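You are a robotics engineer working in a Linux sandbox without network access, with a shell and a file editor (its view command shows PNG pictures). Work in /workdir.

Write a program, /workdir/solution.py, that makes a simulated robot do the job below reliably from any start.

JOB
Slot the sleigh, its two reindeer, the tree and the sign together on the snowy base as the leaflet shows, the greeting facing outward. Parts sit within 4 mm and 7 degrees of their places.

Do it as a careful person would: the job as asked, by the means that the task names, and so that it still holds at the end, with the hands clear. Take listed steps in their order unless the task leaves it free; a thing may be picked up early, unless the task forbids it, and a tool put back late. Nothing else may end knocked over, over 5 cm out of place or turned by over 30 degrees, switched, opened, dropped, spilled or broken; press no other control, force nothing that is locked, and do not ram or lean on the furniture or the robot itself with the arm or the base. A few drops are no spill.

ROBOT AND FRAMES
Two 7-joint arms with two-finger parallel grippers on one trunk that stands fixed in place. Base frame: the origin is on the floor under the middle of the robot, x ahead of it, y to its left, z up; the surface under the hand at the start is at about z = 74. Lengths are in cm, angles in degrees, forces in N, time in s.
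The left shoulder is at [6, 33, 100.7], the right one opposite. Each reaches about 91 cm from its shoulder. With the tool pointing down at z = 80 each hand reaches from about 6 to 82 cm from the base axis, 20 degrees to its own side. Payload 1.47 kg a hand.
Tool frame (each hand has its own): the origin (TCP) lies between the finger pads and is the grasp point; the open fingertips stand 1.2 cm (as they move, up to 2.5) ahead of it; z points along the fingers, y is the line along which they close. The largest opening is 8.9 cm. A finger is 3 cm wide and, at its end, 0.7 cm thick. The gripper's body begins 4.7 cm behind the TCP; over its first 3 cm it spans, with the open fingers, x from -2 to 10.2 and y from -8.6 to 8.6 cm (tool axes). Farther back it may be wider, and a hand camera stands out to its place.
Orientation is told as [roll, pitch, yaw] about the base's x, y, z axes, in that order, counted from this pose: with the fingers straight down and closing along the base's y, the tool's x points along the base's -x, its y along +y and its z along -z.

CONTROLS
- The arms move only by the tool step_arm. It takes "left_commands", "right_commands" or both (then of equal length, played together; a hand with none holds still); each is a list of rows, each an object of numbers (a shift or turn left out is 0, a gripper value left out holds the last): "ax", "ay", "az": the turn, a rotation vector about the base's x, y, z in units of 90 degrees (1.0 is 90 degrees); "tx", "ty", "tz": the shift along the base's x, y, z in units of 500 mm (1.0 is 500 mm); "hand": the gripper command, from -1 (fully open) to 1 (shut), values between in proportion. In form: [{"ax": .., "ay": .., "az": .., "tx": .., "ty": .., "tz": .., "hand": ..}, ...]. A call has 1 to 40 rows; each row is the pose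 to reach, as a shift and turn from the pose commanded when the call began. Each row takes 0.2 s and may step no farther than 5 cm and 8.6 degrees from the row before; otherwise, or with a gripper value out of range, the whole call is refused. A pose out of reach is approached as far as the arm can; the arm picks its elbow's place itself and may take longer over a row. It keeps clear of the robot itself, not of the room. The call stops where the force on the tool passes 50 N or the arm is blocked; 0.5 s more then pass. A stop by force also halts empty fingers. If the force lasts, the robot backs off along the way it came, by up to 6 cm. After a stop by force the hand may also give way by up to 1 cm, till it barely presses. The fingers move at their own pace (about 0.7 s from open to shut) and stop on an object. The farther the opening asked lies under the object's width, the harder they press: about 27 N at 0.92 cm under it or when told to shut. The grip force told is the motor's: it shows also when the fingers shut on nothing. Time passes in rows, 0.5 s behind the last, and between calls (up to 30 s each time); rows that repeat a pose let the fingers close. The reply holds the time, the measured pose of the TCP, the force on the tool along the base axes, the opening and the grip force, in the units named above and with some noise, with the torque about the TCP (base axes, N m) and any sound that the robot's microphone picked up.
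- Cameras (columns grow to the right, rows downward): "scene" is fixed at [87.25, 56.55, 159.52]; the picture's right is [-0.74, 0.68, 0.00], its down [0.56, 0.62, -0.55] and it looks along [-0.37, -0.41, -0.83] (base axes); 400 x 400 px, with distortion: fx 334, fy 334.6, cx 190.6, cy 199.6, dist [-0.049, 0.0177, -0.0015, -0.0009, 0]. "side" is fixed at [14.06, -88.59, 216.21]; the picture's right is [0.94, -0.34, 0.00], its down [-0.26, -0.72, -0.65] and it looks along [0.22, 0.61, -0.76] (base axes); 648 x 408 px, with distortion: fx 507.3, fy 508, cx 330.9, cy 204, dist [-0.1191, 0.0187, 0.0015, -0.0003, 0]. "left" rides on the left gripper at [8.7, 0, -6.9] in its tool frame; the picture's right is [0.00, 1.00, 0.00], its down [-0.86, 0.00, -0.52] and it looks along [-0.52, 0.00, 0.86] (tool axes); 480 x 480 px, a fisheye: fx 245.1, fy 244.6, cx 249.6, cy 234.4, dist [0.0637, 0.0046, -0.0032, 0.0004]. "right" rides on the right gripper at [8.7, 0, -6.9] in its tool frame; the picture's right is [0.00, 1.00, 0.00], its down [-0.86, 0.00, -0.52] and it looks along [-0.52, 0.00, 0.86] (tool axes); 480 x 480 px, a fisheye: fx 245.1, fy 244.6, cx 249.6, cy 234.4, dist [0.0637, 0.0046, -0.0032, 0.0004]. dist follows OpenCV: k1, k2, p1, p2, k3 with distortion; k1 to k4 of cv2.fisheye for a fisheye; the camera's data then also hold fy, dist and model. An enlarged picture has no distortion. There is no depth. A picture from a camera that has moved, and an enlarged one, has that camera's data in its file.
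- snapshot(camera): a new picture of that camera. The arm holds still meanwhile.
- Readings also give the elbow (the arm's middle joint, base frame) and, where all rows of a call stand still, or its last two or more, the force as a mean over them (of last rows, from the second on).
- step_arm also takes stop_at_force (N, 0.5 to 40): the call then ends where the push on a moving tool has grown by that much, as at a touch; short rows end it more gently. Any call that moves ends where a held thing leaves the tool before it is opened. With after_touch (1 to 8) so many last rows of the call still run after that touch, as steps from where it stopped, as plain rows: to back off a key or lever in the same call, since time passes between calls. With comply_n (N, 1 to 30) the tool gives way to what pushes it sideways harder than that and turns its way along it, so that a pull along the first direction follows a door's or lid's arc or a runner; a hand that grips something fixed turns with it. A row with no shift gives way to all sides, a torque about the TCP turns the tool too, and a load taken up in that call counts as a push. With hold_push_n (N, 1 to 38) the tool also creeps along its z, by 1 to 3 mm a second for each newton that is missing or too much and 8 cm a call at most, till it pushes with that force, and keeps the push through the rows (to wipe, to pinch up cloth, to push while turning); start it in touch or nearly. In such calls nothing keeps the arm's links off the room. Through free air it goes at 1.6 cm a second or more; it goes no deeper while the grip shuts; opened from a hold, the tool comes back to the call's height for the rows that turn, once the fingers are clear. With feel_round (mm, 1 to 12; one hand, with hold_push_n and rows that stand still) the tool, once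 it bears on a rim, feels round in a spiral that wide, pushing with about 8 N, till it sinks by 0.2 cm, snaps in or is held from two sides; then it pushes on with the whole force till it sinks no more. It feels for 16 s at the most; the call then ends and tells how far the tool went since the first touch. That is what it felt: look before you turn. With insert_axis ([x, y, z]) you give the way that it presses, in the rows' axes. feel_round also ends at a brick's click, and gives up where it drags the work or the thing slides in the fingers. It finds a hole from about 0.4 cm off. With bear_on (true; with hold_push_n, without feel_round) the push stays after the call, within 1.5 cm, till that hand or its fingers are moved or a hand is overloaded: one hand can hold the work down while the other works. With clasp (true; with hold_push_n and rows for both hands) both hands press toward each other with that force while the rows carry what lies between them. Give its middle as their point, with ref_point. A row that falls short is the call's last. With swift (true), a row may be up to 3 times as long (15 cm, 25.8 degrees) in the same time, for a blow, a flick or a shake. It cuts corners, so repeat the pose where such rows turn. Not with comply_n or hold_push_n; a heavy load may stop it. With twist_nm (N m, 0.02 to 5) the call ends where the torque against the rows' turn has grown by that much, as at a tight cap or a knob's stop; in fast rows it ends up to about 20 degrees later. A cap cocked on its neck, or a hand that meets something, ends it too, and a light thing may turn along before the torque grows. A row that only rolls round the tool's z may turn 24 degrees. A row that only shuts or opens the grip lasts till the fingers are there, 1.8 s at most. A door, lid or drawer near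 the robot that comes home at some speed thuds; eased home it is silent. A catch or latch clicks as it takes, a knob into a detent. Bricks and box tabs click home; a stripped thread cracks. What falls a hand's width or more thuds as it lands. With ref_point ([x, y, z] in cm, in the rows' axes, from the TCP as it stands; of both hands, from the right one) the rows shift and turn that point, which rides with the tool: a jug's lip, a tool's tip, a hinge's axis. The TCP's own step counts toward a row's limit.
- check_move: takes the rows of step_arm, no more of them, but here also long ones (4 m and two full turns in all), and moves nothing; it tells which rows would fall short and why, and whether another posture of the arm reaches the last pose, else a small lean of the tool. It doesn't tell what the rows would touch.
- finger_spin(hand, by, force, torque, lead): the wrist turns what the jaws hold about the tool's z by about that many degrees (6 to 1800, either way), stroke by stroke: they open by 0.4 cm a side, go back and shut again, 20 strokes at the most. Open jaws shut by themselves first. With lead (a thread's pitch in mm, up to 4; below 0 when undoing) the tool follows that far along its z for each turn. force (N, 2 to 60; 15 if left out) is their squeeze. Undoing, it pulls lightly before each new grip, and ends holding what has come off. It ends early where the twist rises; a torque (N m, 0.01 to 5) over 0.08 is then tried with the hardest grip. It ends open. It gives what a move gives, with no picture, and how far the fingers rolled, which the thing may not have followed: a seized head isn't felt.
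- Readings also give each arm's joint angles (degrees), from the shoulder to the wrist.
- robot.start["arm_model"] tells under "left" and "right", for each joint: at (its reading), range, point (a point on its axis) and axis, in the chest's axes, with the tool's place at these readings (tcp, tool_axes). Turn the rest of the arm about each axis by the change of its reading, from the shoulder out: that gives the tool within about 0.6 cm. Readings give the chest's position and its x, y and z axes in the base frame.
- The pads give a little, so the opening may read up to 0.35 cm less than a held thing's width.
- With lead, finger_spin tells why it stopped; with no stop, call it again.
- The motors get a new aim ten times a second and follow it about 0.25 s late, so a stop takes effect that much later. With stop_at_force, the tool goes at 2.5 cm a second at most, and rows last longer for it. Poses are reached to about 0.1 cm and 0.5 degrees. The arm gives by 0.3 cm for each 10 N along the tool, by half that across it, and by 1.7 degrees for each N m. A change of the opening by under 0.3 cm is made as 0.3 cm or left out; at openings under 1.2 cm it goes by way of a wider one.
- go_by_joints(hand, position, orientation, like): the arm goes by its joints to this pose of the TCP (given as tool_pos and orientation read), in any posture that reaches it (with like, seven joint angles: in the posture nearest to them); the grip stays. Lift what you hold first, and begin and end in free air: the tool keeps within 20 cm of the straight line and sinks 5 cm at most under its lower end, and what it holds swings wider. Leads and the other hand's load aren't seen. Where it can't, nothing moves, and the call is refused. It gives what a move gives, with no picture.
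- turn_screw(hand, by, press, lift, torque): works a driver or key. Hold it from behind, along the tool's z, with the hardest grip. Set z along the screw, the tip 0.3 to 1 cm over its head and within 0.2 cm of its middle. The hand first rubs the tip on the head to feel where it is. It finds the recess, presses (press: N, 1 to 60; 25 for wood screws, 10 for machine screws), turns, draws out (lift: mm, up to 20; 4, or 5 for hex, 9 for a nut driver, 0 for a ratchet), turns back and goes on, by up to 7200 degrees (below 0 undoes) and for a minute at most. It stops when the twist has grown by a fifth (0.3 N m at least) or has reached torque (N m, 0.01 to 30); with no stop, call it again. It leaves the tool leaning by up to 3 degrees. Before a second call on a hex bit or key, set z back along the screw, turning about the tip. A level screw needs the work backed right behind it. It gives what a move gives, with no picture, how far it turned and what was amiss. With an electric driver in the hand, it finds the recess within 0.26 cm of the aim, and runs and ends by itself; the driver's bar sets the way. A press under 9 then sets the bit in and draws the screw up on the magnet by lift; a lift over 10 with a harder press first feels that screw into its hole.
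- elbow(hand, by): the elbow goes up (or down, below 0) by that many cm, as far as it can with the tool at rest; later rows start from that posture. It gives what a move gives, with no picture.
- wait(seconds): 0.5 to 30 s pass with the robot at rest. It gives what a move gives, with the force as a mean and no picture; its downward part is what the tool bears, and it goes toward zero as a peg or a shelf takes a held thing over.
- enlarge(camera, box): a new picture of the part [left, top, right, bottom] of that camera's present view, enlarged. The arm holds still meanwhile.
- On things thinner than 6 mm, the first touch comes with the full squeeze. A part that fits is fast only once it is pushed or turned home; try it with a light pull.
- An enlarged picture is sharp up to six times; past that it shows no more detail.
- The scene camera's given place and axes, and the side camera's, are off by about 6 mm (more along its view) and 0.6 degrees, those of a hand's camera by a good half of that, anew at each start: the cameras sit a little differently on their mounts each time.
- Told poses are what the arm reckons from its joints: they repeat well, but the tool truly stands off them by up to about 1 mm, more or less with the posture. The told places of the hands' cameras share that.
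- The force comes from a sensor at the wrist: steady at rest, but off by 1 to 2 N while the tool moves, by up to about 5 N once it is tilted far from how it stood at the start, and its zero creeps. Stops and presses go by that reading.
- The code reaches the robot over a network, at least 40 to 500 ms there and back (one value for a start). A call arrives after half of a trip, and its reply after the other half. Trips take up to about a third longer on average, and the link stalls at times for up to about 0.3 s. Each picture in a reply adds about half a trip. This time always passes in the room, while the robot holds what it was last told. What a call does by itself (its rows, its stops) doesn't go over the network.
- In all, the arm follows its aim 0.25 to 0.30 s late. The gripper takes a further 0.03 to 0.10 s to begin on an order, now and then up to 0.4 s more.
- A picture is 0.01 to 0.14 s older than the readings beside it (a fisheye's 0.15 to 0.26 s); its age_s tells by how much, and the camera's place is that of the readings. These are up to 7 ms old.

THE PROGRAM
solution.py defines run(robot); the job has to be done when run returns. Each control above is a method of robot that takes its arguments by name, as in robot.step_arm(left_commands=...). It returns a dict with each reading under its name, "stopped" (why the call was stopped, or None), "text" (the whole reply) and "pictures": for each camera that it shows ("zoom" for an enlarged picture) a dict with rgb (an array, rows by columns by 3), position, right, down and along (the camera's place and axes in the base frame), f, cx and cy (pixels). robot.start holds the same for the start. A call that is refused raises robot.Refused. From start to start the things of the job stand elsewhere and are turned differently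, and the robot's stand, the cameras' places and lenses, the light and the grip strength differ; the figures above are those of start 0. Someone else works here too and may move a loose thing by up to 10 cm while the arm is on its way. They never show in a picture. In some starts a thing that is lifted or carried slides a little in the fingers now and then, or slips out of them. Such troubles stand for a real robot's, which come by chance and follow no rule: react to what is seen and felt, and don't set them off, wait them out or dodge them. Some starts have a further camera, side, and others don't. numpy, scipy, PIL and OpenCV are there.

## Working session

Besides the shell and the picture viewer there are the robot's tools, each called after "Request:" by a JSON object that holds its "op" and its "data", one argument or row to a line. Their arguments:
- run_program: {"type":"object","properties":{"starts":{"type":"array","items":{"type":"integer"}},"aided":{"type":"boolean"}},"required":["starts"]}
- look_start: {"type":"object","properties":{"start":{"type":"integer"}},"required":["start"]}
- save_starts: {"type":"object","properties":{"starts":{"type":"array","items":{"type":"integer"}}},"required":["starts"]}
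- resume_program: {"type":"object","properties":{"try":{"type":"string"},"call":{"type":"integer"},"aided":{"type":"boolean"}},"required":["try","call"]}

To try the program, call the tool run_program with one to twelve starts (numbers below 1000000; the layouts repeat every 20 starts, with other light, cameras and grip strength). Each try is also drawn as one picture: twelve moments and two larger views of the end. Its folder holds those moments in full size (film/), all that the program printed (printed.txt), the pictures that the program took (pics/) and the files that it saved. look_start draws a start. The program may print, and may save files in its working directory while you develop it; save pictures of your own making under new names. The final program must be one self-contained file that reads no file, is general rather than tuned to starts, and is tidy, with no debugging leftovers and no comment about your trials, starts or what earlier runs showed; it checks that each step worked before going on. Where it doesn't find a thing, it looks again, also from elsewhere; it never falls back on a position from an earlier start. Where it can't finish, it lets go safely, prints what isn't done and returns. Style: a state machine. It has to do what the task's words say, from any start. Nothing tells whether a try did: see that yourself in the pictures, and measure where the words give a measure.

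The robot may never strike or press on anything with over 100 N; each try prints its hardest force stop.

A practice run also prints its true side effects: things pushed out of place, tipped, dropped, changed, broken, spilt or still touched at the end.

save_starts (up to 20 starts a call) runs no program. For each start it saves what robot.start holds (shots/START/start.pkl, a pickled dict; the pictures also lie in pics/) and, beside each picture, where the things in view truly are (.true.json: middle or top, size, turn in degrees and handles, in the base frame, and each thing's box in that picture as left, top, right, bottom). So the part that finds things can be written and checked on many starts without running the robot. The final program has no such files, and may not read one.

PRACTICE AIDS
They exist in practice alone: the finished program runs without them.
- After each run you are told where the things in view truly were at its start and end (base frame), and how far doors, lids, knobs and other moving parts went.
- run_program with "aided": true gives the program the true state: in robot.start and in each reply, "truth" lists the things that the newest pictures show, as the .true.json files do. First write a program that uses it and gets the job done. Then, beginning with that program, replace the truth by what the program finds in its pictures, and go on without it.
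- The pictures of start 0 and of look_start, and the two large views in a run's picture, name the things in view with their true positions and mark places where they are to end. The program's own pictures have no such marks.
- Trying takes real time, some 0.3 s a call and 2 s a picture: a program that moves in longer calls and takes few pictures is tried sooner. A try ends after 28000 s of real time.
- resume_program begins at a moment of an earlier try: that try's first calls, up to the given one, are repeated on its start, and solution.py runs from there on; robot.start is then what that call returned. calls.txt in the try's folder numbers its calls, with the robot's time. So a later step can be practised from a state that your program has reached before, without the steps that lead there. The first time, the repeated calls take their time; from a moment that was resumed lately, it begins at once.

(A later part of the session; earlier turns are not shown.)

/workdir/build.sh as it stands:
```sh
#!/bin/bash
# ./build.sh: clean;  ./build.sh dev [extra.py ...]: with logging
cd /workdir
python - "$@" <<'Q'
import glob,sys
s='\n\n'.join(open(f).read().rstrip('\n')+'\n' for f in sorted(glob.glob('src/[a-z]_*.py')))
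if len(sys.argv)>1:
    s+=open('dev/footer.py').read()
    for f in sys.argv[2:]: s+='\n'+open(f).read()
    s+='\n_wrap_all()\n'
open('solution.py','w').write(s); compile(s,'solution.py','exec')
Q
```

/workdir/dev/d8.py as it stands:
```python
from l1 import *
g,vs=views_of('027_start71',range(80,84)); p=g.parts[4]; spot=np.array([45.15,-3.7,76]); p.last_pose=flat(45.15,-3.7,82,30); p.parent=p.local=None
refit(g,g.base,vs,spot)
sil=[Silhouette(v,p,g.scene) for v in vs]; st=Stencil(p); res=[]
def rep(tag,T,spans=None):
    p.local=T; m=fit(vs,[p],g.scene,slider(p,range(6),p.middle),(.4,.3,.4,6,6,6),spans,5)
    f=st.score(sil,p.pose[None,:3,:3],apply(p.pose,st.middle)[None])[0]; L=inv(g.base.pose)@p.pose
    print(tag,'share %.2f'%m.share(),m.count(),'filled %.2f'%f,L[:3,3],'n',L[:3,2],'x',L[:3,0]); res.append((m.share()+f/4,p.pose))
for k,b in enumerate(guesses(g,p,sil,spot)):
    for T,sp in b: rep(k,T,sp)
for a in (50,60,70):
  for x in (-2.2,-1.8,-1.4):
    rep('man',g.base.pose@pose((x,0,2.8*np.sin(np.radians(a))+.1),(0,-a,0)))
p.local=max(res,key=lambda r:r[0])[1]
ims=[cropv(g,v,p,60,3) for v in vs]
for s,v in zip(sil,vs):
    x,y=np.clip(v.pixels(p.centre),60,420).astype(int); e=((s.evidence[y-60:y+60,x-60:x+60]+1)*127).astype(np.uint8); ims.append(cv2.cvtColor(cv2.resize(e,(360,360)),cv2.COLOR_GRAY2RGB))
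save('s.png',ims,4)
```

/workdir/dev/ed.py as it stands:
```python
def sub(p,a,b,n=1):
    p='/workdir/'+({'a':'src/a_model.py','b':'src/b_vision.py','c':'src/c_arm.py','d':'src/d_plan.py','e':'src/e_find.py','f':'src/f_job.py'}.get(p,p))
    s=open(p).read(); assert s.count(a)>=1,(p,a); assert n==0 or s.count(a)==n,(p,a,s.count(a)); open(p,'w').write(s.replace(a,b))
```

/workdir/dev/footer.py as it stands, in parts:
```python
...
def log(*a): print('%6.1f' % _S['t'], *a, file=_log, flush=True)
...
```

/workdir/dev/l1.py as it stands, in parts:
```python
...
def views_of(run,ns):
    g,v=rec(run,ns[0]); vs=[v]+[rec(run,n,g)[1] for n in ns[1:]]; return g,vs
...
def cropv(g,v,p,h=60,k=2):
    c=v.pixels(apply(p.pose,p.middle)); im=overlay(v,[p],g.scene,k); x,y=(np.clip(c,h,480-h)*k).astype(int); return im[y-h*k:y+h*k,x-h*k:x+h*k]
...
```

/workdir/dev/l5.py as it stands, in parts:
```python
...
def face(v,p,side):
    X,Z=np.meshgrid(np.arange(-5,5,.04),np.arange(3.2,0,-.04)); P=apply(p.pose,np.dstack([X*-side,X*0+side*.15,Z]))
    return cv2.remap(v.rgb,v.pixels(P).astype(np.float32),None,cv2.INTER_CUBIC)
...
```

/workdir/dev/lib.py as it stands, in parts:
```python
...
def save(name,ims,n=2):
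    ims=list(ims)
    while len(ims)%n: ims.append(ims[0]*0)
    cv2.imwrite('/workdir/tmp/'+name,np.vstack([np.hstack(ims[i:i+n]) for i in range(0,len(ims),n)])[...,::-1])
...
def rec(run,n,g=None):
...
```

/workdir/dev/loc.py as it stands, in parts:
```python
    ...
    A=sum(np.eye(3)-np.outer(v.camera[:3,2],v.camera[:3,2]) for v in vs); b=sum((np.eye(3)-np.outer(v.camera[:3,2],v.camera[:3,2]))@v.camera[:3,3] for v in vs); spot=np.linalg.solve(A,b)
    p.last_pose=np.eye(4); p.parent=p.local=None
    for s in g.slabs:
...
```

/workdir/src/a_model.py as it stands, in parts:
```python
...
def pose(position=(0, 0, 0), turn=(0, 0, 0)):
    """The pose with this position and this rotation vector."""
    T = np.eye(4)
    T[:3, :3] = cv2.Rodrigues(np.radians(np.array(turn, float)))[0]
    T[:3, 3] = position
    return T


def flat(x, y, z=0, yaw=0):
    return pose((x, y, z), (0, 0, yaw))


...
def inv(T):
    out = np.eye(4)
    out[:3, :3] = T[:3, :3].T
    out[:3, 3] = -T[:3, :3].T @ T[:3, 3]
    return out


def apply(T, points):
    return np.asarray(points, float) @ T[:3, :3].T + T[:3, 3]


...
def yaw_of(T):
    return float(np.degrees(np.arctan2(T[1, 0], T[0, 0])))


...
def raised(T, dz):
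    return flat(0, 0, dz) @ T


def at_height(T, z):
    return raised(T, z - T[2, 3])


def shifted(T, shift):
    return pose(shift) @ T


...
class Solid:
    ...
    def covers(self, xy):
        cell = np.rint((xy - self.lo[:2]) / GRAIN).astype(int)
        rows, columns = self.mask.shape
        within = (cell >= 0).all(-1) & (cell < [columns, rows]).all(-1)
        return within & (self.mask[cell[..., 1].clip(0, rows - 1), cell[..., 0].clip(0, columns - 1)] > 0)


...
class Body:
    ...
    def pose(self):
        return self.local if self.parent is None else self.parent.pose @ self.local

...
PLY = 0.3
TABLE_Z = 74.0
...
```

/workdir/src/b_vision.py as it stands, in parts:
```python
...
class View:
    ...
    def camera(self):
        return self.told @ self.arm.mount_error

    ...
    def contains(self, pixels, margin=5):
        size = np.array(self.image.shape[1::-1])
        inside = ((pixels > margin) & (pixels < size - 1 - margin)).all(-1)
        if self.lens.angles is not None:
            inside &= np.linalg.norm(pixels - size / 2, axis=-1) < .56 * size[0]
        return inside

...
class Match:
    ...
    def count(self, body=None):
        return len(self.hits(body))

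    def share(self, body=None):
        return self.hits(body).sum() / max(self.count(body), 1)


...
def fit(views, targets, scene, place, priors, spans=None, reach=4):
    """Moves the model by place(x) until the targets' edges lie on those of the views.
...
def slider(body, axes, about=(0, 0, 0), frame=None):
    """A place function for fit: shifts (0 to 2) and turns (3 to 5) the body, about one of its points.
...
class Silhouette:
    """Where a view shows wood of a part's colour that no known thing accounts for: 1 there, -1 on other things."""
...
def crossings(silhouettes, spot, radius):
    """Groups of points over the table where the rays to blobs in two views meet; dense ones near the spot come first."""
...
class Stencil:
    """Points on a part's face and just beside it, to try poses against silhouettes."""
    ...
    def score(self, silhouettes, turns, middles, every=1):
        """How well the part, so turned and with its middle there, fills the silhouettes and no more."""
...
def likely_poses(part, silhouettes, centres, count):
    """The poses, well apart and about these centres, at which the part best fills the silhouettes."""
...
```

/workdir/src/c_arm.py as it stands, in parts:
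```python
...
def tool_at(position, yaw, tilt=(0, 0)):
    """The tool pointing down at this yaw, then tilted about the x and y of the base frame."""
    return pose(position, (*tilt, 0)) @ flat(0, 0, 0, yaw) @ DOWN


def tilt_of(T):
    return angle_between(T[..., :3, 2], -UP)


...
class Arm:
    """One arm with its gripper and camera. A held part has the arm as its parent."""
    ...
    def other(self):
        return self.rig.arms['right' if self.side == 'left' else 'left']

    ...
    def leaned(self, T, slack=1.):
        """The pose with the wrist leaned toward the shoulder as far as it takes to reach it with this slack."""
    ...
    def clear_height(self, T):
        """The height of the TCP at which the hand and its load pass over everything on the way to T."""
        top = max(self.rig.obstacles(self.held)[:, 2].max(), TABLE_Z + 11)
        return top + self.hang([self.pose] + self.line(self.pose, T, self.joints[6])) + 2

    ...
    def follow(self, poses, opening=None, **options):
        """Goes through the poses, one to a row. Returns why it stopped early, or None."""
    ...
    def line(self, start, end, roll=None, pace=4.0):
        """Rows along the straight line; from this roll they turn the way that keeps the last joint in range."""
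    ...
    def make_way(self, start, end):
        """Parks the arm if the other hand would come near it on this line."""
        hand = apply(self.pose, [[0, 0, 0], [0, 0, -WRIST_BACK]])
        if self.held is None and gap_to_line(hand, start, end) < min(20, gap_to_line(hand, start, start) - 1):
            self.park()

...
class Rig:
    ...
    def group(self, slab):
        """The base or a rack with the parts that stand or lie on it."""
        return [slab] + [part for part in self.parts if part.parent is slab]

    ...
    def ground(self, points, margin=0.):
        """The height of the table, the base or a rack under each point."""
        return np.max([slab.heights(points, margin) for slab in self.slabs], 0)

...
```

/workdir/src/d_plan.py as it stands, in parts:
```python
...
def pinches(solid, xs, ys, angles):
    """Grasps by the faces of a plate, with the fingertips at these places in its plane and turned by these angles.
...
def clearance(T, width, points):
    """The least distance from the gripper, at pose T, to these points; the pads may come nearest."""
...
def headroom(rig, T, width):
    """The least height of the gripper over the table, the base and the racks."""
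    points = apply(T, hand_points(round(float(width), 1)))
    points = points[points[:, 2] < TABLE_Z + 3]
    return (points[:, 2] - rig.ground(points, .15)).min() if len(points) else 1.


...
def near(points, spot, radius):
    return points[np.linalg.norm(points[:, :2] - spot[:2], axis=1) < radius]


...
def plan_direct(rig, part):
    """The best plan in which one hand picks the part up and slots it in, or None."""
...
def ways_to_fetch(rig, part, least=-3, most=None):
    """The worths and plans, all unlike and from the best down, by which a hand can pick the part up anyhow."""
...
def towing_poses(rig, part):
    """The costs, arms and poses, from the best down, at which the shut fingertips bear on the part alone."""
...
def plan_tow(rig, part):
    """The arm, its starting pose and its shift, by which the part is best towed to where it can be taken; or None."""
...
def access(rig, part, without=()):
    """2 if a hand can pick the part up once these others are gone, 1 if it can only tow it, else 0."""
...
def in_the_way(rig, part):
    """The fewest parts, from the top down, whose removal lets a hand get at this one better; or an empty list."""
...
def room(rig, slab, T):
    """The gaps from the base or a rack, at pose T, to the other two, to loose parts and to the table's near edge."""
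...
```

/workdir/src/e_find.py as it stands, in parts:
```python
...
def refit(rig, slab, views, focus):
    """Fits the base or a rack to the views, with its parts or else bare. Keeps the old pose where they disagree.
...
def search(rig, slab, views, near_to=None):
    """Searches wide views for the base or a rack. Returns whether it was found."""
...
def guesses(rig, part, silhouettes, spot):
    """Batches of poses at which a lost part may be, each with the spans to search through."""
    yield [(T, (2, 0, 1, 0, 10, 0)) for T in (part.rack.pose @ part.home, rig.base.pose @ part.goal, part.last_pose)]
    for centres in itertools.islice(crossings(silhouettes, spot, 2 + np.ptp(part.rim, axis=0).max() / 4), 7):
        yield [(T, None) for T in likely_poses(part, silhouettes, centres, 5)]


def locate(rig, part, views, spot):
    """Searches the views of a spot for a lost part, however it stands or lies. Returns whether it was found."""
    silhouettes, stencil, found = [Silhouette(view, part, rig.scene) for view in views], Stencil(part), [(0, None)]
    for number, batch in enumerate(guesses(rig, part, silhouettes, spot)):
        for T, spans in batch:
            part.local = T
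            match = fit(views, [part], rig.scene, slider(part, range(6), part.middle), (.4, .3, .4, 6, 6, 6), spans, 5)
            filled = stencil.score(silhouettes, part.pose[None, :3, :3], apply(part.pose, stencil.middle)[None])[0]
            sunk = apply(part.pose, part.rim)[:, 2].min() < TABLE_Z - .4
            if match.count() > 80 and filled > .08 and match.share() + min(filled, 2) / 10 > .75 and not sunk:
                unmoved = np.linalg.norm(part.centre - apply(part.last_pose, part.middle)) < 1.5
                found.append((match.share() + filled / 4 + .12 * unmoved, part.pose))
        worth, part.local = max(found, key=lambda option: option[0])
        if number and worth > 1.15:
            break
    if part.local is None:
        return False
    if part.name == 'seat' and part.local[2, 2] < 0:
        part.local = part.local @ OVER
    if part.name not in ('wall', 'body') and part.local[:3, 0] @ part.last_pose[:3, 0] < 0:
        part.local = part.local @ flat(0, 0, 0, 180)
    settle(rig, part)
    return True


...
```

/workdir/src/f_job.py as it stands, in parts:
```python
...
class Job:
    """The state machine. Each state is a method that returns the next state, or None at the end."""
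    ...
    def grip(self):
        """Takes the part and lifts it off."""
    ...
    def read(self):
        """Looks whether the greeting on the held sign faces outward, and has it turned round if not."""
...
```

```bash
cd /workdir/dev; export PYTHONDONTWRITEBYTECODE=1 OMP_NUM_THREADS=1; python - <<'Q'
from ed import sub
sub('a','''    def attach(self, parent, local=None):
''','''    def contains(self, points):
        """Which of these points lie within it."""
        local, inside = apply(inv(self.pose @ self.solids[0].frame), points), np.zeros(len(points), bool)
        for solid in self.solids:
            within = np.flatnonzero((local[:, 2] > solid.lo[2]) & (local[:, 2] < solid.hi[2]))
            within = within[((local[within] > solid.lo) & (local[within] < solid.hi)).all(1)]
            inside[within] |= True if solid.mask is None else solid.covers(local[within, :2])
        return inside

    def attach(self, parent, local=None):
''')
sub('b','''            total = total + abs(facing) * (face.mean(1) - halo.clip(0).mean(1))
        return total

''','''            total = total + abs(facing) * (face.mean(1) - halo.clip(0).mean(1))
        return total

    def intrusion(self, bodies, turns, middles, every=1):
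        """The share of the part, so turned and with its middle there, that would lie within these bodies or the table."""
        points = (np.einsum('nij,pj->npi', turns, self.face[::every] - self.middle) + middles[:, None]).reshape(-1, 3)
        within = np.any([points[:, 2] < TABLE_Z] + [body.contains(points) for body in bodies], 0)
        return within.reshape(len(turns), -1).mean(1)

''')
sub('b','''def likely_poses(part, silhouettes, centres, count):
    """The poses, well apart and about these centres, at which the part best fills the silhouettes."""
    stencil, chance, tries = Stencil(part), np.random.default_rng(1), 16000
''','''def likely_poses(part, silhouettes, scene, centres, count):
    """The poses, well apart and about these centres, at which the part best fills the silhouettes and has room."""
    stencil, chance, tries = Stencil(part), np.random.default_rng(1), 16000
    bodies = [body for body in scene if body is not part and len(near(apply(body.pose, body.rim), centres.mean(0), 12))]
''')
sub('b','''    scores = stencil.score(silhouettes, turns, middles, 3)
''','''    scores = stencil.score(silhouettes, turns, middles, 3) - stencil.intrusion(bodies, turns, middles, 3)
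''')
sub('b','''        scores = stencil.score(silhouettes, turns, middles, 1 if kept < 100 else 2)
''','''        every = 1 if kept < 100 else 2
        scores = stencil.score(silhouettes, turns, middles, every)
        scores -= min(1 / scale, 4) * stencil.intrusion(bodies, turns, middles, every)
''')
sub('b','if scores[k] > 0 and all(','if scores[k] > -.1 and all(')
sub('e','likely_poses(part, silhouettes, centres, 5)','likely_poses(part, silhouettes, rig.scene, centres, 5)')
sub('d','''def near(points, spot, radius):
    return points[np.linalg.norm(points[:, :2] - spot[:2], axis=1) < radius]


''','')
sub('a','''UP = np.array([0, 0, 1.])
''','''def near(points, spot, radius):
    """Those of the points that lie, seen from above, within this radius of the spot."""
    return points[np.linalg.norm(points[:, :2] - spot[:2], axis=1) < radius]


UP = np.array([0, 0, 1.])
''')
Q
sed -i 's/^for a in (50,60,70):/for a in ():/' d8.py; time python d8.py; sed -e 's/range(80,84)/range(84,88)/' d8.py > d8b.py; python d8b.py;  sed -e 's/range(80,84)/range(88,92)/' d8.py > d8b.py; python d8b.py
```

```text
0 share 0.16 209 filled -0.64 [ -2.319 -25.97   -0.066] n [-0.035 -0.107  0.994] x [-0.499 -0.86  -0.111]
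0 share 0.50 537 filled -0.77 [-2.492 -0.034  3.076] n [-0.244 -0.076  0.967] x [ 0.97  -0.023  0.243]
0 share 0.36 992 filled -0.95 [-0.861  0.042  5.262] n [-0.066 -0.018  0.998] x [ 0.998 -0.012  0.066]
1 share 0.63 511 filled 0.32 [-1.677 -0.038  2.047] n [-0.855  0.013  0.519] x [-0.     1.    -0.026]
1 share 0.55 460 filled 0.33 [-1.718 -0.227  1.873] n [ 0.856  0.055 -0.514] x [0.056 0.978 0.199]
1 share 0.59 607 filled 0.39 [-1.498 -0.086  2.623] n [ 0.857 -0.076 -0.51 ] x [-0.074  0.961 -0.268]
1 share 0.55 454 filled 0.35 [-1.684  0.16   2.004] n [-0.858 -0.011  0.514] x [-0.007 -0.999 -0.033]
1 share 0.48 574 filled 0.36 [-1.476  0.363  2.674] n [-0.856 -0.055  0.514] x [-0.069 -0.973 -0.219]
0 share 0.11 232 filled -0.76 [ -2.373 -26.127   0.135] n [0.034 0.037 0.999] x [-0.479 -0.877  0.049]
0 share 0.53 885 filled 0.03 [-2.884  0.057  4.937] n [ 0.072 -0.007  0.997] x [ 0.997  0.004 -0.072]
0 share 0.52 896 filled 0.03 [-2.901  0.046  5.   ] n [ 0.084 -0.004  0.996] x [ 0.996 -0.006 -0.084]
1 share 0.43 311 filled 0.81 [-1.697  0.094  0.956] n [ 0.266 -0.094  0.959] x [ 0.964  0.051 -0.262]
1 share 0.41 259 filled 0.71 [-1.538  0.05   0.795] n [ 0.352 -0.201  0.914] x [ 0.935  0.124 -0.333]
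1 share 0.34 330 filled 0.62 [-1.244  0.077  0.783] n [ 0.07  -0.168  0.983] x [ 0.996  0.073 -0.058]
1 share 0.46 293 filled 0.60 [-1.62   0.105  1.11 ] n [-0.342  0.071 -0.937] x [ 0.94   0.041 -0.34 ]
1 share 0.87 659 filled 0.75 [-1.538  0.114  2.554] n [-0.878 -0.035  0.477] x [-0.478  0.021 -0.878]
2 share 0.41 263 filled 0.71 [-1.574  0.039  0.946] n [ 0.346 -0.14   0.928] x [ 0.937  0.102 -0.335]
2 share 0.36 331 filled 0.66 [-1.236  0.063  0.861] n [-0.095  0.217 -0.972] x [-0.993 -0.093  0.076]
2 share 0.39 302 filled 0.63 [-1.844  0.179  1.324] n [-0.223 -0.046 -0.974] x [ 0.975 -0.02  -0.223]
2 share 0.33 267 filled 0.70 [-0.651 -0.207  0.372] n [-0.239  0.109 -0.965] x [-0.958  0.139  0.253]
2 share 0.43 487 filled 0.59 [-0.256  0.136  0.899] n [ 0.117  0.046 -0.992] x [-0.993 -0.008 -0.118]
3 share 0.86 658 filled 0.73 [-1.534  0.101  2.543] n [ 0.878  0.035 -0.477] x [-0.478  0.02  -0.878]
3 share 0.86 658 filled 0.64 [-1.537  0.096  2.554] n [ 0.878  0.045 -0.477] x [ 0.478 -0.03   0.878]
3 share 0.60 650 filled 0.63 [-1.615  0.242  3.249] n [-0.797 -0.03   0.603] x [ 0.013 -0.999 -0.033]
3 share 0.44 271 filled 0.67 [-1.542  0.012  1.001] n [-0.373  0.139 -0.917] x [-0.926 -0.12   0.359]
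3 share 0.83 613 filled 0.70 [-1.543  0.177  2.583] n [-0.88   0.019  0.475] x [-0.475 -0.032 -0.879]
0 share 0.03 61 filled -0.07 [ -2.121 -26.533   0.84 ] n [ 0.004 -0.025  1.   ] x [-0.508 -0.861 -0.019]
0 share 0.35 565 filled -0.88 [-2.674  0.117  3.918] n [ 0.047 -0.077  0.996] x [ 0.999  0.012 -0.046]
0 share 0.34 891 filled -0.81 [-1.081  0.087  5.142] n [-0.051  0.014  0.999] x [0.999 0.007 0.051]
1 share 0.80 513 filled 0.28 [-1.516  0.162  2.513] n [ 0.879  0.015 -0.476] x [-0.476  0.014 -0.879]
1 share 0.79 512 filled 0.24 [-1.516  0.175  2.517] n [-0.879 -0.012  0.476] x [ 0.476 -0.009  0.879]
1 share 0.62 180 filled 0.29 [-1.62  -0.39   2.021] n [-0.845 -0.018  0.535] x [0.008 0.999 0.046]
1 share 0.79 513 filled 0.26 [-1.515  0.141  2.511] n [-0.879 -0.016  0.476] x [-0.476  0.017 -0.879]
1 share 0.58 171 filled 0.30 [-1.64  -0.402  1.909] n [ 0.844 -0.029 -0.536] x [-0.021  0.996 -0.087]
real	0m6.029s
user	0m5.697s
sys	0m0.389s
```

```bash
cd /workdir/dev; export PYTHONDONTWRITEBYTECODE=1 OMP_NUM_THREADS=1; python - <<'Q'
from ed import sub
sub('e','''        yield [(T, None) for T in likely_poses(part, silhouettes, rig.scene, centres, 5)]
''','''        poses = likely_poses(part, silhouettes, rig.scene, centres, 6)
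        yield [(T, None) for T in poses]
        yield [(T @ pose(part.middle, turn * part.normal) @ pose(-part.middle), np.r_[1 - abs(part.normal), 20 * abs(part.normal)])
               for T in poses[:1] for turn in (0, 90, 180, 270)]
''')
sub('/workdir/dev/loc.py','p.last_pose=np.eye(4);','p.last_pose=flat(0,0,0);')
Q
python d8.py | tail -4; (python loc.py '02[2-7]*' 0 2 > ../tmp/l0.txt & python loc.py '02[2-7]*' 1 2 > ../tmp/l1.txt; wait) & sleep 560; cat ../tmp/l0.txt ../tmp/l1.txt | wc -l
```

```text
2 share 0.66 624 filled 0.14 [-1.354 -0.023  3.02 ] n [-0.86  -0.004  0.51 ] x [-0.002  1.     0.003]
2 share 0.82 603 filled 0.31 [-1.513 -0.052  2.554] n [-0.88   0.003  0.476] x [-0.476 -0.002 -0.88 ]
2 share 0.66 624 filled 0.27 [-1.354 -0.023  3.02 ] n [-0.86  -0.004  0.51 ] x [ 0.002 -1.    -0.003]
2 share 0.82 596 filled 0.24 [-1.514 -0.113  2.544] n [-0.879  0.007  0.476] x [0.476 0.006 0.879]
111Traceback (most recent call last):
  File "<stdin>", line 8, in <module>
  File "/workdir/dev/ed.py", line 3, in sub
    s=open(p).read(); assert s.count(a)>=1,(p,a); assert n==0 or s.count(a)==n,(p,a,s.count(a)); open(p,'w').write(s.replace(a,b))
      ~~~~^^^
FileNotFoundError: [Errno 2] No such file or directory: '/workdir//workdir/dev/loc.py'
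```

```bash
cd /workdir; ps aux | grep "loc.py" | grep -v grep | wc -l; cat tmp/l0.txt tmp/l1.txt | wc -l; cat tmp/l0.txt tmp/l1.txt | awk '{ if ($0 ~ /old True new True d 0\.[0-2]/ || $0 ~ /old False new False/) ; else print }' | sort | cut -c1-120; grep -n "def guesses" -A9 src/e_find.py
```

```text
2
260
022_start41 96 leg old True new False   26s
022_start42 250 sign old True new True d 0.35 [58.  50.9 75.8] 5s
022_start42 41 wall old False new True  [65.8 40.8 79.4] 6s
022_start44 155 antlers old False new True  [ 67.7 -30.   77.3] 28s
022_start47 149 antlers old False new True  [ 69.2 -19.6  77.1] 25s
022_start47 153 antlers old True new False   25s
024_start49 234 antlers old False new True  [63.9  5.4 84. ] 29s
024_start49 242 antlers old False new True  [63.9  5.4 84.1] 27s
024_start49 246 antlers old False new True  [63.9  5.4 84. ] 30s
024_start49 250 antlers old False new True  [63.9  5.5 84.1] 28s
024_start52 213 antlers old False new True  [ 66.8 -14.5  77.2] 26s
024_start52 260 antlers old False new True  [ 72.9 -13.5  78. ] 19s
024_start52 264 antlers old False new True  [ 72.8 -13.5  78.1] 24s
024_start52 268 antlers old False new True  [ 72.9 -13.6  78. ] 27s
024_start52 272 antlers old False new True  [ 72.8 -13.5  78. ] 26s
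024_start52 276 antlers old False new True  [ 72.9 -13.5  78. ] 18s
024_start52 280 antlers old False new True  [ 72.8 -13.5  78.1] 26s
024_start53 65 backrest old False new True  [61.1 15.7 84.9] 22s
025_start46 242 sign old True new True d 0.40 [49.   5.8 75.8] 3s
025_start48 257 antlers old True new True d 8.46 [34.3  4.9 77.7] 26s
025_start50 333 leg old False new True  [48.  21.9 75.5] 14s
223:def guesses(rig, part, silhouettes, spot):
224-    """Batches of poses at which a lost part may be, each with the spans to search through."""
225-    yield [(T, (2, 0, 1, 0, 10, 0)) for T in (part.rack.pose @ part.home, rig.base.pose @ part.goal, part.last_pose)]
226-    for centres in itertools.islice(crossings(silhouettes, spot, 2 + np.ptp(part.rim, axis=0).max() / 4), 7):
227-        poses = likely_poses(part, silhouettes, rig.scene, centres, 6)
228-        yield [(T, None) for T in poses]
229-        yield [(T @ pose(part.middle, turn * part.normal) @ pose(-part.middle), np.r_[1 - abs(part.normal), 20 * abs(part.normal)])
230-               for T in poses[:1] for turn in (0, 90, 180, 270)]
231-
232-
```

```bash
cd /workdir/dev; export PYTHONDONTWRITEBYTECODE=1 OMP_NUM_THREADS=1; sed -i 's/p.last_pose=np.eye(4);/p.last_pose=flat(0,0,0);/' loc.py; sleep 30; cat > d9.py <<'Q'
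from l1 import *
ims=[]
for a in sys.argv[1:]:
    run,v0=a.split(':'); v0=int(v0)
    g,vs=views_of(run,range(v0,v0+4)); p=g.parts[vs[0].rec['part']]
    A=sum(np.eye(3)-np.outer(v.camera[:3,2],v.camera[:3,2]) for v in vs); b=sum((np.eye(3)-np.outer(v.camera[:3,2],v.camera[:3,2]))@v.camera[:3,3] for v in vs); spot=np.linalg.solve(A,b)
    p.last_pose=np.eye(4); p.parent=p.local=None
    for s in g.slabs:
        if len(near(apply(s.pose,s.rim),spot,9)): refit(g,s,vs,spot)
    sil=[Silhouette(v,p,g.scene) for v in vs]; st=Stencil(p); res=[]
    for k,b in enumerate(guesses(g,p,sil,spot)):
        for T,sp in b:
            p.local=T; m=fit(vs,[p],g.scene,slider(p,range(6),p.middle),(.4,.3,.4,6,6,6),sp,5)
            f=st.score(sil,p.pose[None,:3,:3],apply(p.pose,st.middle)[None])[0]
            if m.count()>80: res.append((m.share()+f/4,k,m.share(),m.count(),f,p.centre,p.pose))
        if k>5: break
    res.sort(key=lambda r:-r[0]); print(a,p.name,spot)
    for r in res[:3]: print('   k%d share %.2f n %d filled %.2f'%r[1:5],r[5])
    p.local=res[0][6]; ims+=[cropv(g,v,p,50,3) for v in vs]
save('s.png',ims,4)
Q
grep -A3 "fit locate \[96," ../runs/022_start41/log.txt | grep -E "found|TRUE"; grep -A3 "fit locate \[153," ../runs/022_start47/log.txt | grep -E "found|TRUE"; python d9.py 022_start41:96 022_start47:153 025_start46:242
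```

```text
 584.5    TRUE leg [-6.2  1.4  0.1] [62.8, -10.5, 77.6] -68.0 90 [74.8, 80.5] model 74.6 80.3
 584.5    found [61.81 -4.26 77.47] slope 90 up [0. 0. 1.] on base
1039.3    TRUE antlers [ 0.  -0.   0.1] [69.2, -19.6, 77.1] 109.0 88 [73.6, 80.6] model 74.1 79.4
1039.3    found [ 69.17 -19.51  77.18] slope 88 up [ 0.16 -0.58 -0.8 ] on None
022_start41:96 leg [61.709 -4.086 84.657]
   k1 share 0.96 n 605 filled 0.05 [61.791 -4.221 77.389]
   k1 share 0.96 n 604 filled 0.05 [61.79  -4.222 77.384]
   k1 share 0.97 n 603 filled 0.02 [61.791 -4.221 77.387]
022_start47:153 antlers [50.053 -1.289 84.292]
   k4 share 0.34 n 148 filled -0.06 [44.865 -4.843 78.138]
   k4 share 0.28 n 125 filled -0.02 [45.048 -4.088 78.018]
   k3 share 0.25 n 143 filled -0.00 [45.009 -4.004 77.757]
025_start46:242 sign [54.778  6.406 84.199]
   k1 share 0.77 n 836 filled 2.42 [49.05   5.749 76.039]
   k2 share 0.77 n 836 filled 2.42 [49.047  5.75  76.036]
   k1 share 0.77 n 834 filled 2.25 [49.055  5.75  76.057]
```

View /workdir/tmp/s.png

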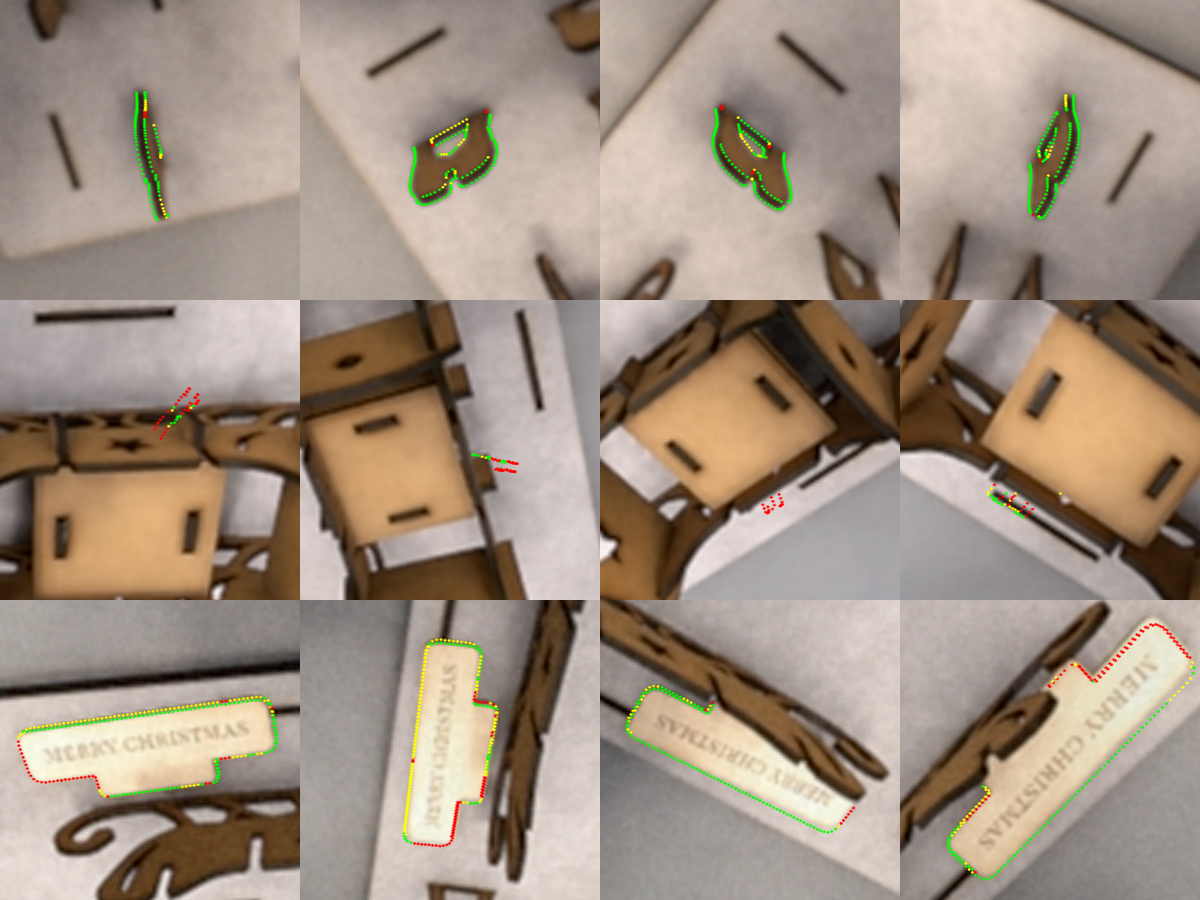

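```bash
cd /workdir/dev; export PYTHONDONTWRITEBYTECODE=1 OMP_NUM_THREADS=1; python - <<'Q'
from ed import sub
s=open('/workdir/src/e_find.py').read()
a=s.index('def guesses('); b=s.index('    if part.local is None:\n        return False')
s=s[:a]+'''def guesses(rig, part, silhouettes, spot):
    """Batches of poses at which a lost part may be, each with the spans to search through."""
    yield [(T, (2, 0, 1, 0, 10, 0)) for T in (part.rack.pose @ part.home, rig.base.pose @ part.goal, part.last_pose)]
    spins = [pose(part.middle, turn * part.normal) @ pose(-part.middle) for turn in (0, 90, 180, 270)]
    in_plane = np.r_[1 - abs(part.normal), 20 * abs(part.normal)]
    for centres in itertools.islice(crossings(silhouettes, spot, 2 + np.ptp(part.rim, axis=0).max() / 4), 7):
        poses = likely_poses(part, silhouettes, rig.scene, centres, 6)
        yield [(T, None) for T in poses]
        yield [(T @ spin, in_plane) for T in poses[:1] for spin in spins]


def locate(rig, part, views, spot):
    """Searches the views of a spot for a lost part, however it stands or lies. Returns whether it was found."""
    others, stencil, found = rig.scene, Stencil(part), [(0, None)]
    silhouettes = [Silhouette(view, part, others) for view in views]
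    for number, batch in enumerate(guesses(rig, part, silhouettes, spot)):
        for T, spans in batch:
            part.local = T
            match = fit(views, [part], others, slider(part, range(6), part.middle), (.4, .3, .4, 6, 6, 6), spans, 5)
            placing = part.pose[None, :3, :3], apply(part.pose, stencil.middle)[None]
            filled, free = stencil.score(silhouettes, *placing)[0], stencil.intrusion(others, *placing)[0] < .1
            plain = match.share() + min(filled, 2) / 10 > .75 if filled > .08 else match.share() > .85 and free
            if match.count() > 80 and plain and apply(part.pose, part.rim)[:, 2].min() > TABLE_Z - .4:
                unmoved = np.linalg.norm(part.centre - apply(part.last_pose, part.middle)) < 1.5
                found.append((match.share() + filled / 4 + .12 * unmoved, part.pose))
        worth, part.local = max(found, key=lambda option: option[0])
        if number and worth > 1.15:
            break
'''+s[b:]
open('/workdir/src/e_find.py','w').write(s)
Q
cat > h_drop2.py <<'Q'
# practice harness: lets parts fall on the way or just over their places, to exercise the recovery
_travel = Arm.travel; _H = dict(done=collections.Counter())
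_S['cap'] = 1700
_ODDS = [.3, .4, .35, .35, .7, .5, .5, .15, .15, .15, .15, .45, .45, .5, .5, .4, .4, .5, .5]
def _setup(arm):
    if 'rng' not in _H:
        st = arm.rig.robot.start; r = _H['rng'] = np.random.default_rng(int(st['pictures']['left']['rgb'].astype(int).sum()) % 100000)
        _H['set'] = {k: 'aim' if r.random() < .75 else 'carry' for k in range(19) if r.random() < _ODDS[k]}; log('DROPSET', _H['set'])
def _due(arm, state):
    _setup(arm); k = _S['part']
    if arm.held is not None and _S.get('state') == state and _H['set'].get(k) == state and not _H['done'][k]:
        _H['done'][k] += 1; return True
def _fall(arm): w = arm.held_width; arm.grip(w + 1); arm.grip(0)
def _htravel(self, T, opening=None):
    if _due(self, 'carry'):
        a = _H['rng'].uniform(.6, 1.0)
        self.other.make_way(self.pose[:3, 3], T[:3, 3])
        up = at_height(self.pose, self.clear_height(T)); rows = self.line(self.pose, up, pace=3); over = self.line(up, at_height(T, up[2, 3]), self.joints[6])
        self.follow(rows + over[:int(a * len(over)) + 1]); _fall(self)
    return _travel(self, T, opening)
Arm.travel = _htravel
_aim = Job.aim
def _haim(self):
    arm = self.arm
    if _due(arm, 'aim'):
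        r = _H['rng']; hover = raised(self.seated, self.part.travel + 1); up = r.uniform(0, 1) * (arm.pose[2, 3] - hover[2, 3])
        T = shifted(hover, np.r_[r.normal(size=2) * .25, up]) @ pose(turn=(r.normal() * 2, r.normal() * 7, 0))
        arm.follow(arm.line(arm.pose, T, pace=2)); _fall(arm)
    return _aim(self)
Job.aim = _haim
Q
python loc2.py 022_start41:96 027_start71:80 027_start71:84 027_start71:88; cd ..; ./build.sh dev dev/h_drop2.py; grep -n "TROUBLE the right arm did not" -B8 runs/027_start60/log.txt | cut -c1-200; grep -n "TROUBLE stopped in row 5" -B5 runs/027_start71/log.txt | cut -c1-220
```

```text
022_start41:96 leg [61.791 -4.221 77.388] share 0.96 n 605 filled 0.05 true [62.8, -10.5, 77.6]
027_start71:80 seat [45.889 -3.172 78.145] share 0.88 n 589 filled 0.28 true None
027_start71:84 none
027_start71:88 seat [45.837 -3.165 78.06 ] share 0.82 n 520 filled 0.25 true None
607- 767.4    fit approach [122] leg x [ 0.   -0.01] sp [0.02 0.01] share 0.98 198 sup [0.98 0.98]
608- 767.4 GRIP ('leg', 10) #322
609- 770.1    right 7  [ 50.71 -24.2   84.55] tilt 0 j [ 126  -19 -113  129  -24   46  -47] r-65 w 1.28 F [-0.6  0.  -0.6]  
610- 773.6    right 14 {'stop_at_force': 5} [ 50.74 -24.2   80.62] tilt 0 j [ 133  -24 -121  130  -32   42  -42] r-64 w 1.28 F [-0.7 -0.1 -0.6]  
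611- 775.0    right 1  [ 50.72 -24.2   80.62] tilt 0 j [ 133  -24 -121  130  -31   42  -42] r-64 w 0.29 F [-1.7  0.  -0.5]  
612- 776.7    right 5  [ 50.72 -24.23  82.09] tilt 0 j [ 130  -22 -118  129  -29   44  -44] r-64 w 0.29 F [-0.5 -0.1 -0.6]  
613- 776.7 CARRY ('leg', 10) #326
614- 780.8    right 19  [57.03  4.91 92.63] tilt 0 j [175 -68 -92  70 -69  95 -22] r-51 w 0.32 F [-0.6  0.1 -1.3]  
615: 780.8 TROUBLE the right arm did not get there
1389-1790.4    right 21  [48.49 -9.97 91.06] tilt 0 j [ 14   6  15 119  -2  55  -2] r-2 w 1.25 F [-0.1 -0.1  0.1]  
1390-1790.4 GRIP ('wall', 1) #729
1391-1792.2    right 6  [46.2  -6.08 88.49] tilt 0 j [ 17   9  17 121  -3  51   5] r2 w 1.25 F [-0.1  0.1  0.2]  
1392-1797.3    right 25 {'stop_at_force': 5} [46.17 -6.06 81.43] tilt 0 j [ 18  16  16 124  -6  40   7] r2 w 1.25 F [-0.2 -0.1  0.8]  ['stopped in row 22 (right hand): FORCE; the commanded pose now lies on ']
1393-1798.8    right 7 {'stop_at_force': 5} [46.19 -6.12 81.39] tilt 0 j [ 18  16  16 125  -7  40   8] r2 w 1.25 F [-0.5 -0.7  0.9]  ['stopped in row 5 (right hand): FORCE; the commanded pose now lies on t']
1394:1798.8 TROUBLE stopped in row 5 (right hand): the force on the tool changed by as much as was asked; the commanded pose now lies on the row's line, as far along as the tool got
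```

```bash
cd /workdir/dev; export PYTHONDONTWRITEBYTECODE=1 OMP_NUM_THREADS=1; python - <<'Q'
from ed import sub
sub('b','''def likely_poses(part, silhouettes, scene, centres, count):
    """The poses, well apart and about these centres, at which the part best fills the silhouettes and has room."""
''','''def unlike_best(turns, middles, scores):
    """The indices of these poses from the best down, but for those that are much like a better one."""
    order = np.argsort(-scores)
    cells = np.rint(np.c_[turns.reshape(-1, 9) / .4, middles / .8][order])
    return order[np.sort(np.unique(cells, axis=0, return_index=True)[1])]


def likely_poses(part, silhouettes, scene, centres):
    """The poses, well apart and about these centres, at which the part best fills the silhouettes and has room."""
''')
sub('b','zip((300, 300, 300, 120, 120, 60, 60, 60, 30, 30, 30, 30), np.geomspace(1, .1, 12))','zip((400, 300, 300, 200, 200, 150, 120, 120, 100, 100), np.geomspace(1, .12, 10))')
sub('b','''        best = np.argsort(-scores)[:kept]
        noise = chance.normal(size=(kept, 24, 6))''','''        best = unlike_best(turns, middles, scores)[:kept]
        noise = chance.normal(size=(len(best), 24, 6))''')
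sub('b','every = 1 if kept < 100 else 2','every = 1 if kept < 150 else 2')
sub('b','winners = scores.reshape(kept, 24).argmax(1) + 24 * np.arange(kept)','winners = scores.reshape(-1, 24).argmax(1) + 24 * np.arange(len(best))')
sub('b','''    poses = []
    for k in np.argsort(-scores):
''','''    poses, rim = [], cKDTree(part.rim)
    for k in np.argsort(-scores):
''')
sub('b','''        if scores[k] > -.1 and all(abs(apply(T, stencil.face) - apply(other, stencil.face)).max() > .6 for other in poses):
            poses.append(T)
    return poses[:count]''','''        if scores[k] > max(scores.max() / 2, 0) and all(rim.query(apply(inv(P) @ T, part.rim))[0].max() > .45 for P in poses):
            poses.append(T)
    return poses''')
sub('e','''        poses = likely_poses(part, silhouettes, rig.scene, centres, 6)
        yield [(T, None) for T in poses]
        yield [(T @ spin, in_plane) for T in poses[:1] for spin in spins]
''','''        poses = likely_poses(part, silhouettes, rig.scene, centres)
        yield [(T, None) for T in poses[:5]]
        yield [(T, None) for T in poses[5:20]] + [(T @ spin, in_plane) for T in poses[:1] for spin in spins]
''')
Q
time python loc2.py 022_start41:96 027_start71:80 027_start71:84 027_start71:88 027_start71:92 027_start71:96  024_start52:260 024_start53:65 024_start53:277
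```

```text
022_start41:96 leg [61.791 -4.222 77.384] share 0.96 n 604 filled 0.05 true [62.8, -10.5, 77.6]
027_start71:80 seat [45.88  -3.157 78.155] share 0.88 n 586 filled 0.27 true None
027_start71:84 seat [45.906 -3.199 78.165] share 0.86 n 659 filled 0.60 true None
027_start71:88 seat [45.839 -3.169 78.056] share 0.82 n 522 filled 0.25 true None
027_start71:92 seat [45.946 -3.361 78.17 ] share 0.88 n 584 filled 0.46 true None
027_start71:96 seat [45.822 -3.163 78.07 ] share 0.83 n 420 filled 0.14 true None
024_start52:260 antlers [ 72.861 -13.507  77.997] share 0.96 n 890 filled 0.33 true [32.2, -33.9, 74.1]
024_start53:65 backrest [61.085 15.66  84.94 ] share 0.92 n 897 filled 0.25 true [61.1, 15.7, 85.0]
024_start53:277 antlers [31.839 15.309 75.737] share 0.87 n 1012 filled 1.84 true [31.8, 15.3, 75.8]
real	4m38.887s
user	2m52.322s
sys	0m7.452s
```

```bash
cd /workdir/dev; export PYTHONDONTWRITEBYTECODE=1 OMP_NUM_THREADS=1; pkill -f loc.py; grep -c "did not get there" ../runs/02[0-7]*/log.txt | grep -v ":0"; python - <<'Q'
import re,glob,numpy as np
n=0;w=[]
for f in sorted(glob.glob('/workdir/runs/02[0-7]*/log.txt')):
    L=open(f).read().split('\n')
    for i,l in enumerate(L):
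        if ' GRIP ' in l and i+2<len(L):
            m=re.search(r' j \[([^\]]*)\]',L[i+1])
            if m:
                j=np.array(m.group(1).split(),float); n+=1
                if (abs(j[[0,1,2,4]])>[105,80,105,105]).any(): w.append((f.split('/')[-2],l.split('#')[1],j))
print(n,len(w)); [print(x) for x in w[:20]]
Q
cat > d10.py <<'Q'
from l1 import *
g,vs=views_of('027_start71',range(80,84)); p=g.parts[4]; spot=np.array([45.15,-3.7,76]); p.last_pose=flat(45.15,-3.7,82,30); p.parent=p.local=None
refit(g,g.base,vs,spot); print(locate(g,p,vs,spot)); print(inv(g.base.pose)@p.pose)
print('direct',plan_direct(g,p)); print('fetch',[(round(w,2),pl.arm.side,pl.width,tilt_of(p.pose@pl.grasp)) for w,pl in itertools.islice(ways_to_fetch(g,p),4)])
H=list(itertools.islice(towing_poses(g,p),5)); print([(round(c,1),a.side,apply(inv(g.base.pose),apply(T,(0,0,2.5))),tilt_of(T)) for c,a,T in H])
t=plan_tow(g,p); print(t and (t[0].side,t[2]@g.base.pose[:3,:3]))
print([(q.name,g.parts.index(q)) for q in in_the_way(g,p)])
for x in (-4,-2.4,0,2):
    p.attach(g.base,flat(x,0,.15)); t=plan_tow(g,p); print('flat',x,access(g,p),t and t[2]@g.base.pose[:3,:3])
Q
python d10.py
```

```text
../runs/027_start60/log.txt:1
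647 19
('020_start35', '188', array([ 125.,  -32., -123.,  120.,    2.,   41.,   88.]))
('020_start37', '196', array([-109.,  -42.,  114.,  108.,   45.,   61.,   83.]))
('020_start37', '219', array([-114.,  -36.,  115.,  114.,   40.,   57.,   78.]))
('022_start41', '557', array([-108.,  -57.,  129.,   60.,   41.,   80.,  101.]))
('022_start44', '69', array([-117.,  -35.,  115.,  105.,   35.,   64.,   77.]))
('022_start44', '90', array([-93., -31., 123., 104.,  30.,  61.,  29.]))
('024_start49', '538', array([-139.,  -60.,  118.,   73.,   52.,   75.,   74.]))
('024_start52', '152', array([-160.,  -70.,  100.,   62.,   68.,   92.,   60.]))
('024_start52', '1089', array([-110.,   32.,   84.,  138.,  -45.,   48.,   29.]))
('025_start48', '603', array([-143.,  -50.,  121.,   84.,   44.,   72.,   60.]))
('025_start50', '496', array([-87., -54., 128.,  86.,  68.,  54., -71.]))
('027_start60', '322', array([ 126.,  -19., -113.,  129.,  -24.,   46.,  -47.]))
('027_start62', '142', array([-100.,  -38.,  117.,  121.,   46.,   50.,   -1.]))
('027_start65', '76', array([-130.,  -27.,  123.,  125.,   33.,   45.,   50.]))
('027_start66', '227', array([-114.,  -54.,  111.,   94.,   53.,   71.,   56.]))
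('027_start66', '251', array([-136.,  -40.,  135.,   94.,   31.,   59., -118.]))
('027_start69', '248', array([-120.,  -75.,   96.,   74.,   74.,   89.,   80.]))
('027_start69', '267', array([-127.,  -56.,  118.,   83.,   50.,   72.,   79.]))
('027_start71', '555', array([-82., -43., 128.,  96.,   2.,  44.,  86.]))
True
[[ 0.476  0.002 -0.88  -1.514]
 [-0.035  0.999 -0.017  0.216]
 [ 0.879  0.039  0.475  2.578]
 [ 0.     0.     0.     1.   ]]
direct None
fetch []
[(np.float64(0.1), 'left', array([-1.489,  0.664,  5.24 ]), np.float64(0.0)), (np.float64(0.1), 'left', array([-1.489,  0.664,  5.24 ]), np.float64(0.0)), (np.float64(0.1), 'right', array([-1.489,  0.664,  5.24 ]), np.float64(0.0)), (np.float64(1.3), 'left', array([-0.181,  0.932,  5.334]), np.float64(17.999999999999986)), (np.float64(1.3), 'left', array([-1.053, -0.906,  5.455]), np.float64(17.999999999999986))]
('left', array([ 2.192, -1.202,  0.   ]))
[]
flat -4 0 None
flat -2.4 0 None
flat 0 0 None
flat 2 0 None
```

```bash
cd /workdir/dev; export PYTHONDONTWRITEBYTECODE=1 OMP_NUM_THREADS=1; python p3.py > ../tmp/p3_old.txt 2>&1 &
cd /workdir/dev; sleep 3; cat p3.py; python - <<'Q'
from ed import sub
sub('d','''def pinches(solid, xs, ys, angles):
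    """Grasps by the faces of a plate, with the fingertips at these places in its plane and turned by these angles.

    Each comes as its merit, the share of the plate that the pads cover, and the pose of the fingertips.
    """
''','''def pinches(solid, places):
    """Grasps by the faces of a plate, with the fingertips at these places in its plane: x, y and an angle.

    Each comes as its merit, the share of the plate that the pads cover, and the pose of the fingertips.
    """
''')
sub('d','''    for x, y, angle in itertools.product(xs, ys, angles):
''','''    for x, y, angle in places:
''')
sub('d','''pinches(solid, np.arange(-2.4, 2.5, .3), heights, [angle])])''','''pinches(solid, itertools.product(np.arange(-2.4, 2.5, .3), heights, [angle]))])''')
sub('d','''def spans_across(solid):''','''def places_round(solid, depth):
    """Places for the fingertips all round a plate, at which they reach this far over its edge."""
    for angle in range(0, 360, 15):
        turn = flat(0, 0, 0, angle)
        x, y, _ = apply(inv(turn), solid.rim).T
        for along in .7 * np.arange(np.ceil(x.min() / .7), x.max() / .7):
            yield *apply(turn, (along, y[abs(x - along) < 1.4].max() - depth, 0))[:2], angle


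def spans_across(solid):''')
sub('d','''    xs, ys = (np.arange(solid.lo[k], solid.hi[k], .7) for k in (0, 1))
''','')
sub('d','''    found = [(min(merit, .6) + .6 - covered, PLY, tip) for merit, covered, tip in pinches(solid, xs, ys, range(0, 360, 20))]
''','''    found = [(min(merit, .6) + min(depth, 1) - .4 - covered, PLY, tip) for depth in (.45, .7, 1.1, 1.7, 2.4, 3.2)
             for merit, covered, tip in pinches(solid, places_round(solid, depth))]
''')
sub('d','''            and min(headroom(rig, T, opening), headroom(rig, T, width)) >= lowest)''','''            and clearance(T, width + .2, points) > 0 and min(headroom(rig, T, opening), headroom(rig, T, width)) >= lowest)''')
sub('d','''    sides = [flat(0, 0, 0, heading)[:3, 0] for heading in range(0, 360, 60)]
''','''    square = yaw_of((part.parent or part.rack).pose)
    sides = [flat(0, 0, 0, square + heading)[:3, 0] for heading in range(0, 360, 45)]
''')
sub('d','''range(0, 360, 20), [0 * UP] + sides):
        T = arm.leaned(tool_at(part.centre + 4 * UP, yaw + yaw_of(part.rack.pose), 18 * lean[:2]), 2)''','''range(0, 360, 18), [0 * UP] + sides):
        T = arm.leaned(tool_at(part.centre + 4 * UP, square + yaw, 18 * lean[:2]), 2)''')
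sub('d','''    tree = cKDTree(np.vstack([others, [0, 0, 0]]))
    gap, slope = min(tree.query(points)[0].min() - .05, .3), np.linalg.norm(part.pose[:2, :3] @ part.normal)
    step = max((rig.ground(points) - points[:, 2]).max(), 0) + .15 + min(slope, .45)
    for run in np.arange(.5, 14, .5):
        hand, moved = shifted(T, run * way), points + run * way
        if (clearance(hand, 0, others) < .3 or headroom(rig, hand, 0) < .1 or moved[:, 0].max() > max(rig.far, part.far_end)
                or tree.query(moved)[0].min() < gap or (rig.ground(moved) - moved[:, 2]).max() > step):
            break
    return run - .5
''','''    slope, solid = np.linalg.norm(part.pose[:2, :3] @ part.normal), part.contains(others)
    step = max((rig.ground(points) - points[:, 2]).max(), 0) + .15 + min(slope, .45)
    for run in np.arange(.25, 14, .25):
        solid = solid | part.contains(others - run * way) if run > .5 else part.contains(others - run * way)
        hand, moved = shifted(T, run * way), points + run * way
        if (clearance(hand, 0, others) < .3 or headroom(rig, hand, 0) < .1 or moved[:, 0].max() > max(rig.far, part.far_end)
                or (rig.ground(moved) - moved[:, 2]).max() > step):
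            break
    return run - .25
''')
Q
wait; tail -25 ../tmp/p3_old.txt | cut -c1-200
```

```text
from lib import *
for n in map(int,sys.argv[1:]):
    j,g=layout(n); out=[]; b0=np.r_[g.base.pose[:2,3],yaw_of(g.base.pose)]
    for k,p in enumerate(g.parts):
        j.part=p
        if j.rack_excess()>.5: p.rack.local=flat(-j.rack_excess()-.5,0)@p.rack.local
        j.plan=pl=plan_direct(g,p)
        if pl is None: out.append('%d NOPLAN'%k); p.attach(g.base,p.goal); j.todo.remove(p); continue
        if j.base_is_far(): g.base.local=base_target(g,j.places()); j.plan=pl=plan_direct(g,p); out.append('slide%d'%k)
        a=pl.arm; T=g.base.pose@pl.goal@pl.grasp
        o=a.other; got=[]; o.travel=got.append; watch(o,T[:3,3],T[:3,1]); W=got[0] if got else o.pose; o.body.local=W; look=unit((T-W@CAMERA_MOUNT)[:3,3]*[1,1,0])
        ask=np.degrees(np.arccos(abs(look@unit(T[:3,1]*[1,1,0])))); gap=gap_to_line(apply(W,[[0,0,0],[0,0,-WRIST_BACK]]),a.shoulder,T[:3,3])
        if ask>62 or o.strain(W)>1.5 or gap<17 or a.strain(raised(T,3))>1: out.append('%d:ask%d st%.1f gap%d/w%.1f'%(k,ask,o.strain(W),gap,a.strain(raised(T,3))))
        p.goal=pl.goal; p.attach(g.base,pl.goal); j.todo.remove(p)
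    print(n,b0.round(),np.r_[g.base.pose[:2,3],yaw_of(g.base.pose)].round(),' | '.join(out),flush=True)
```

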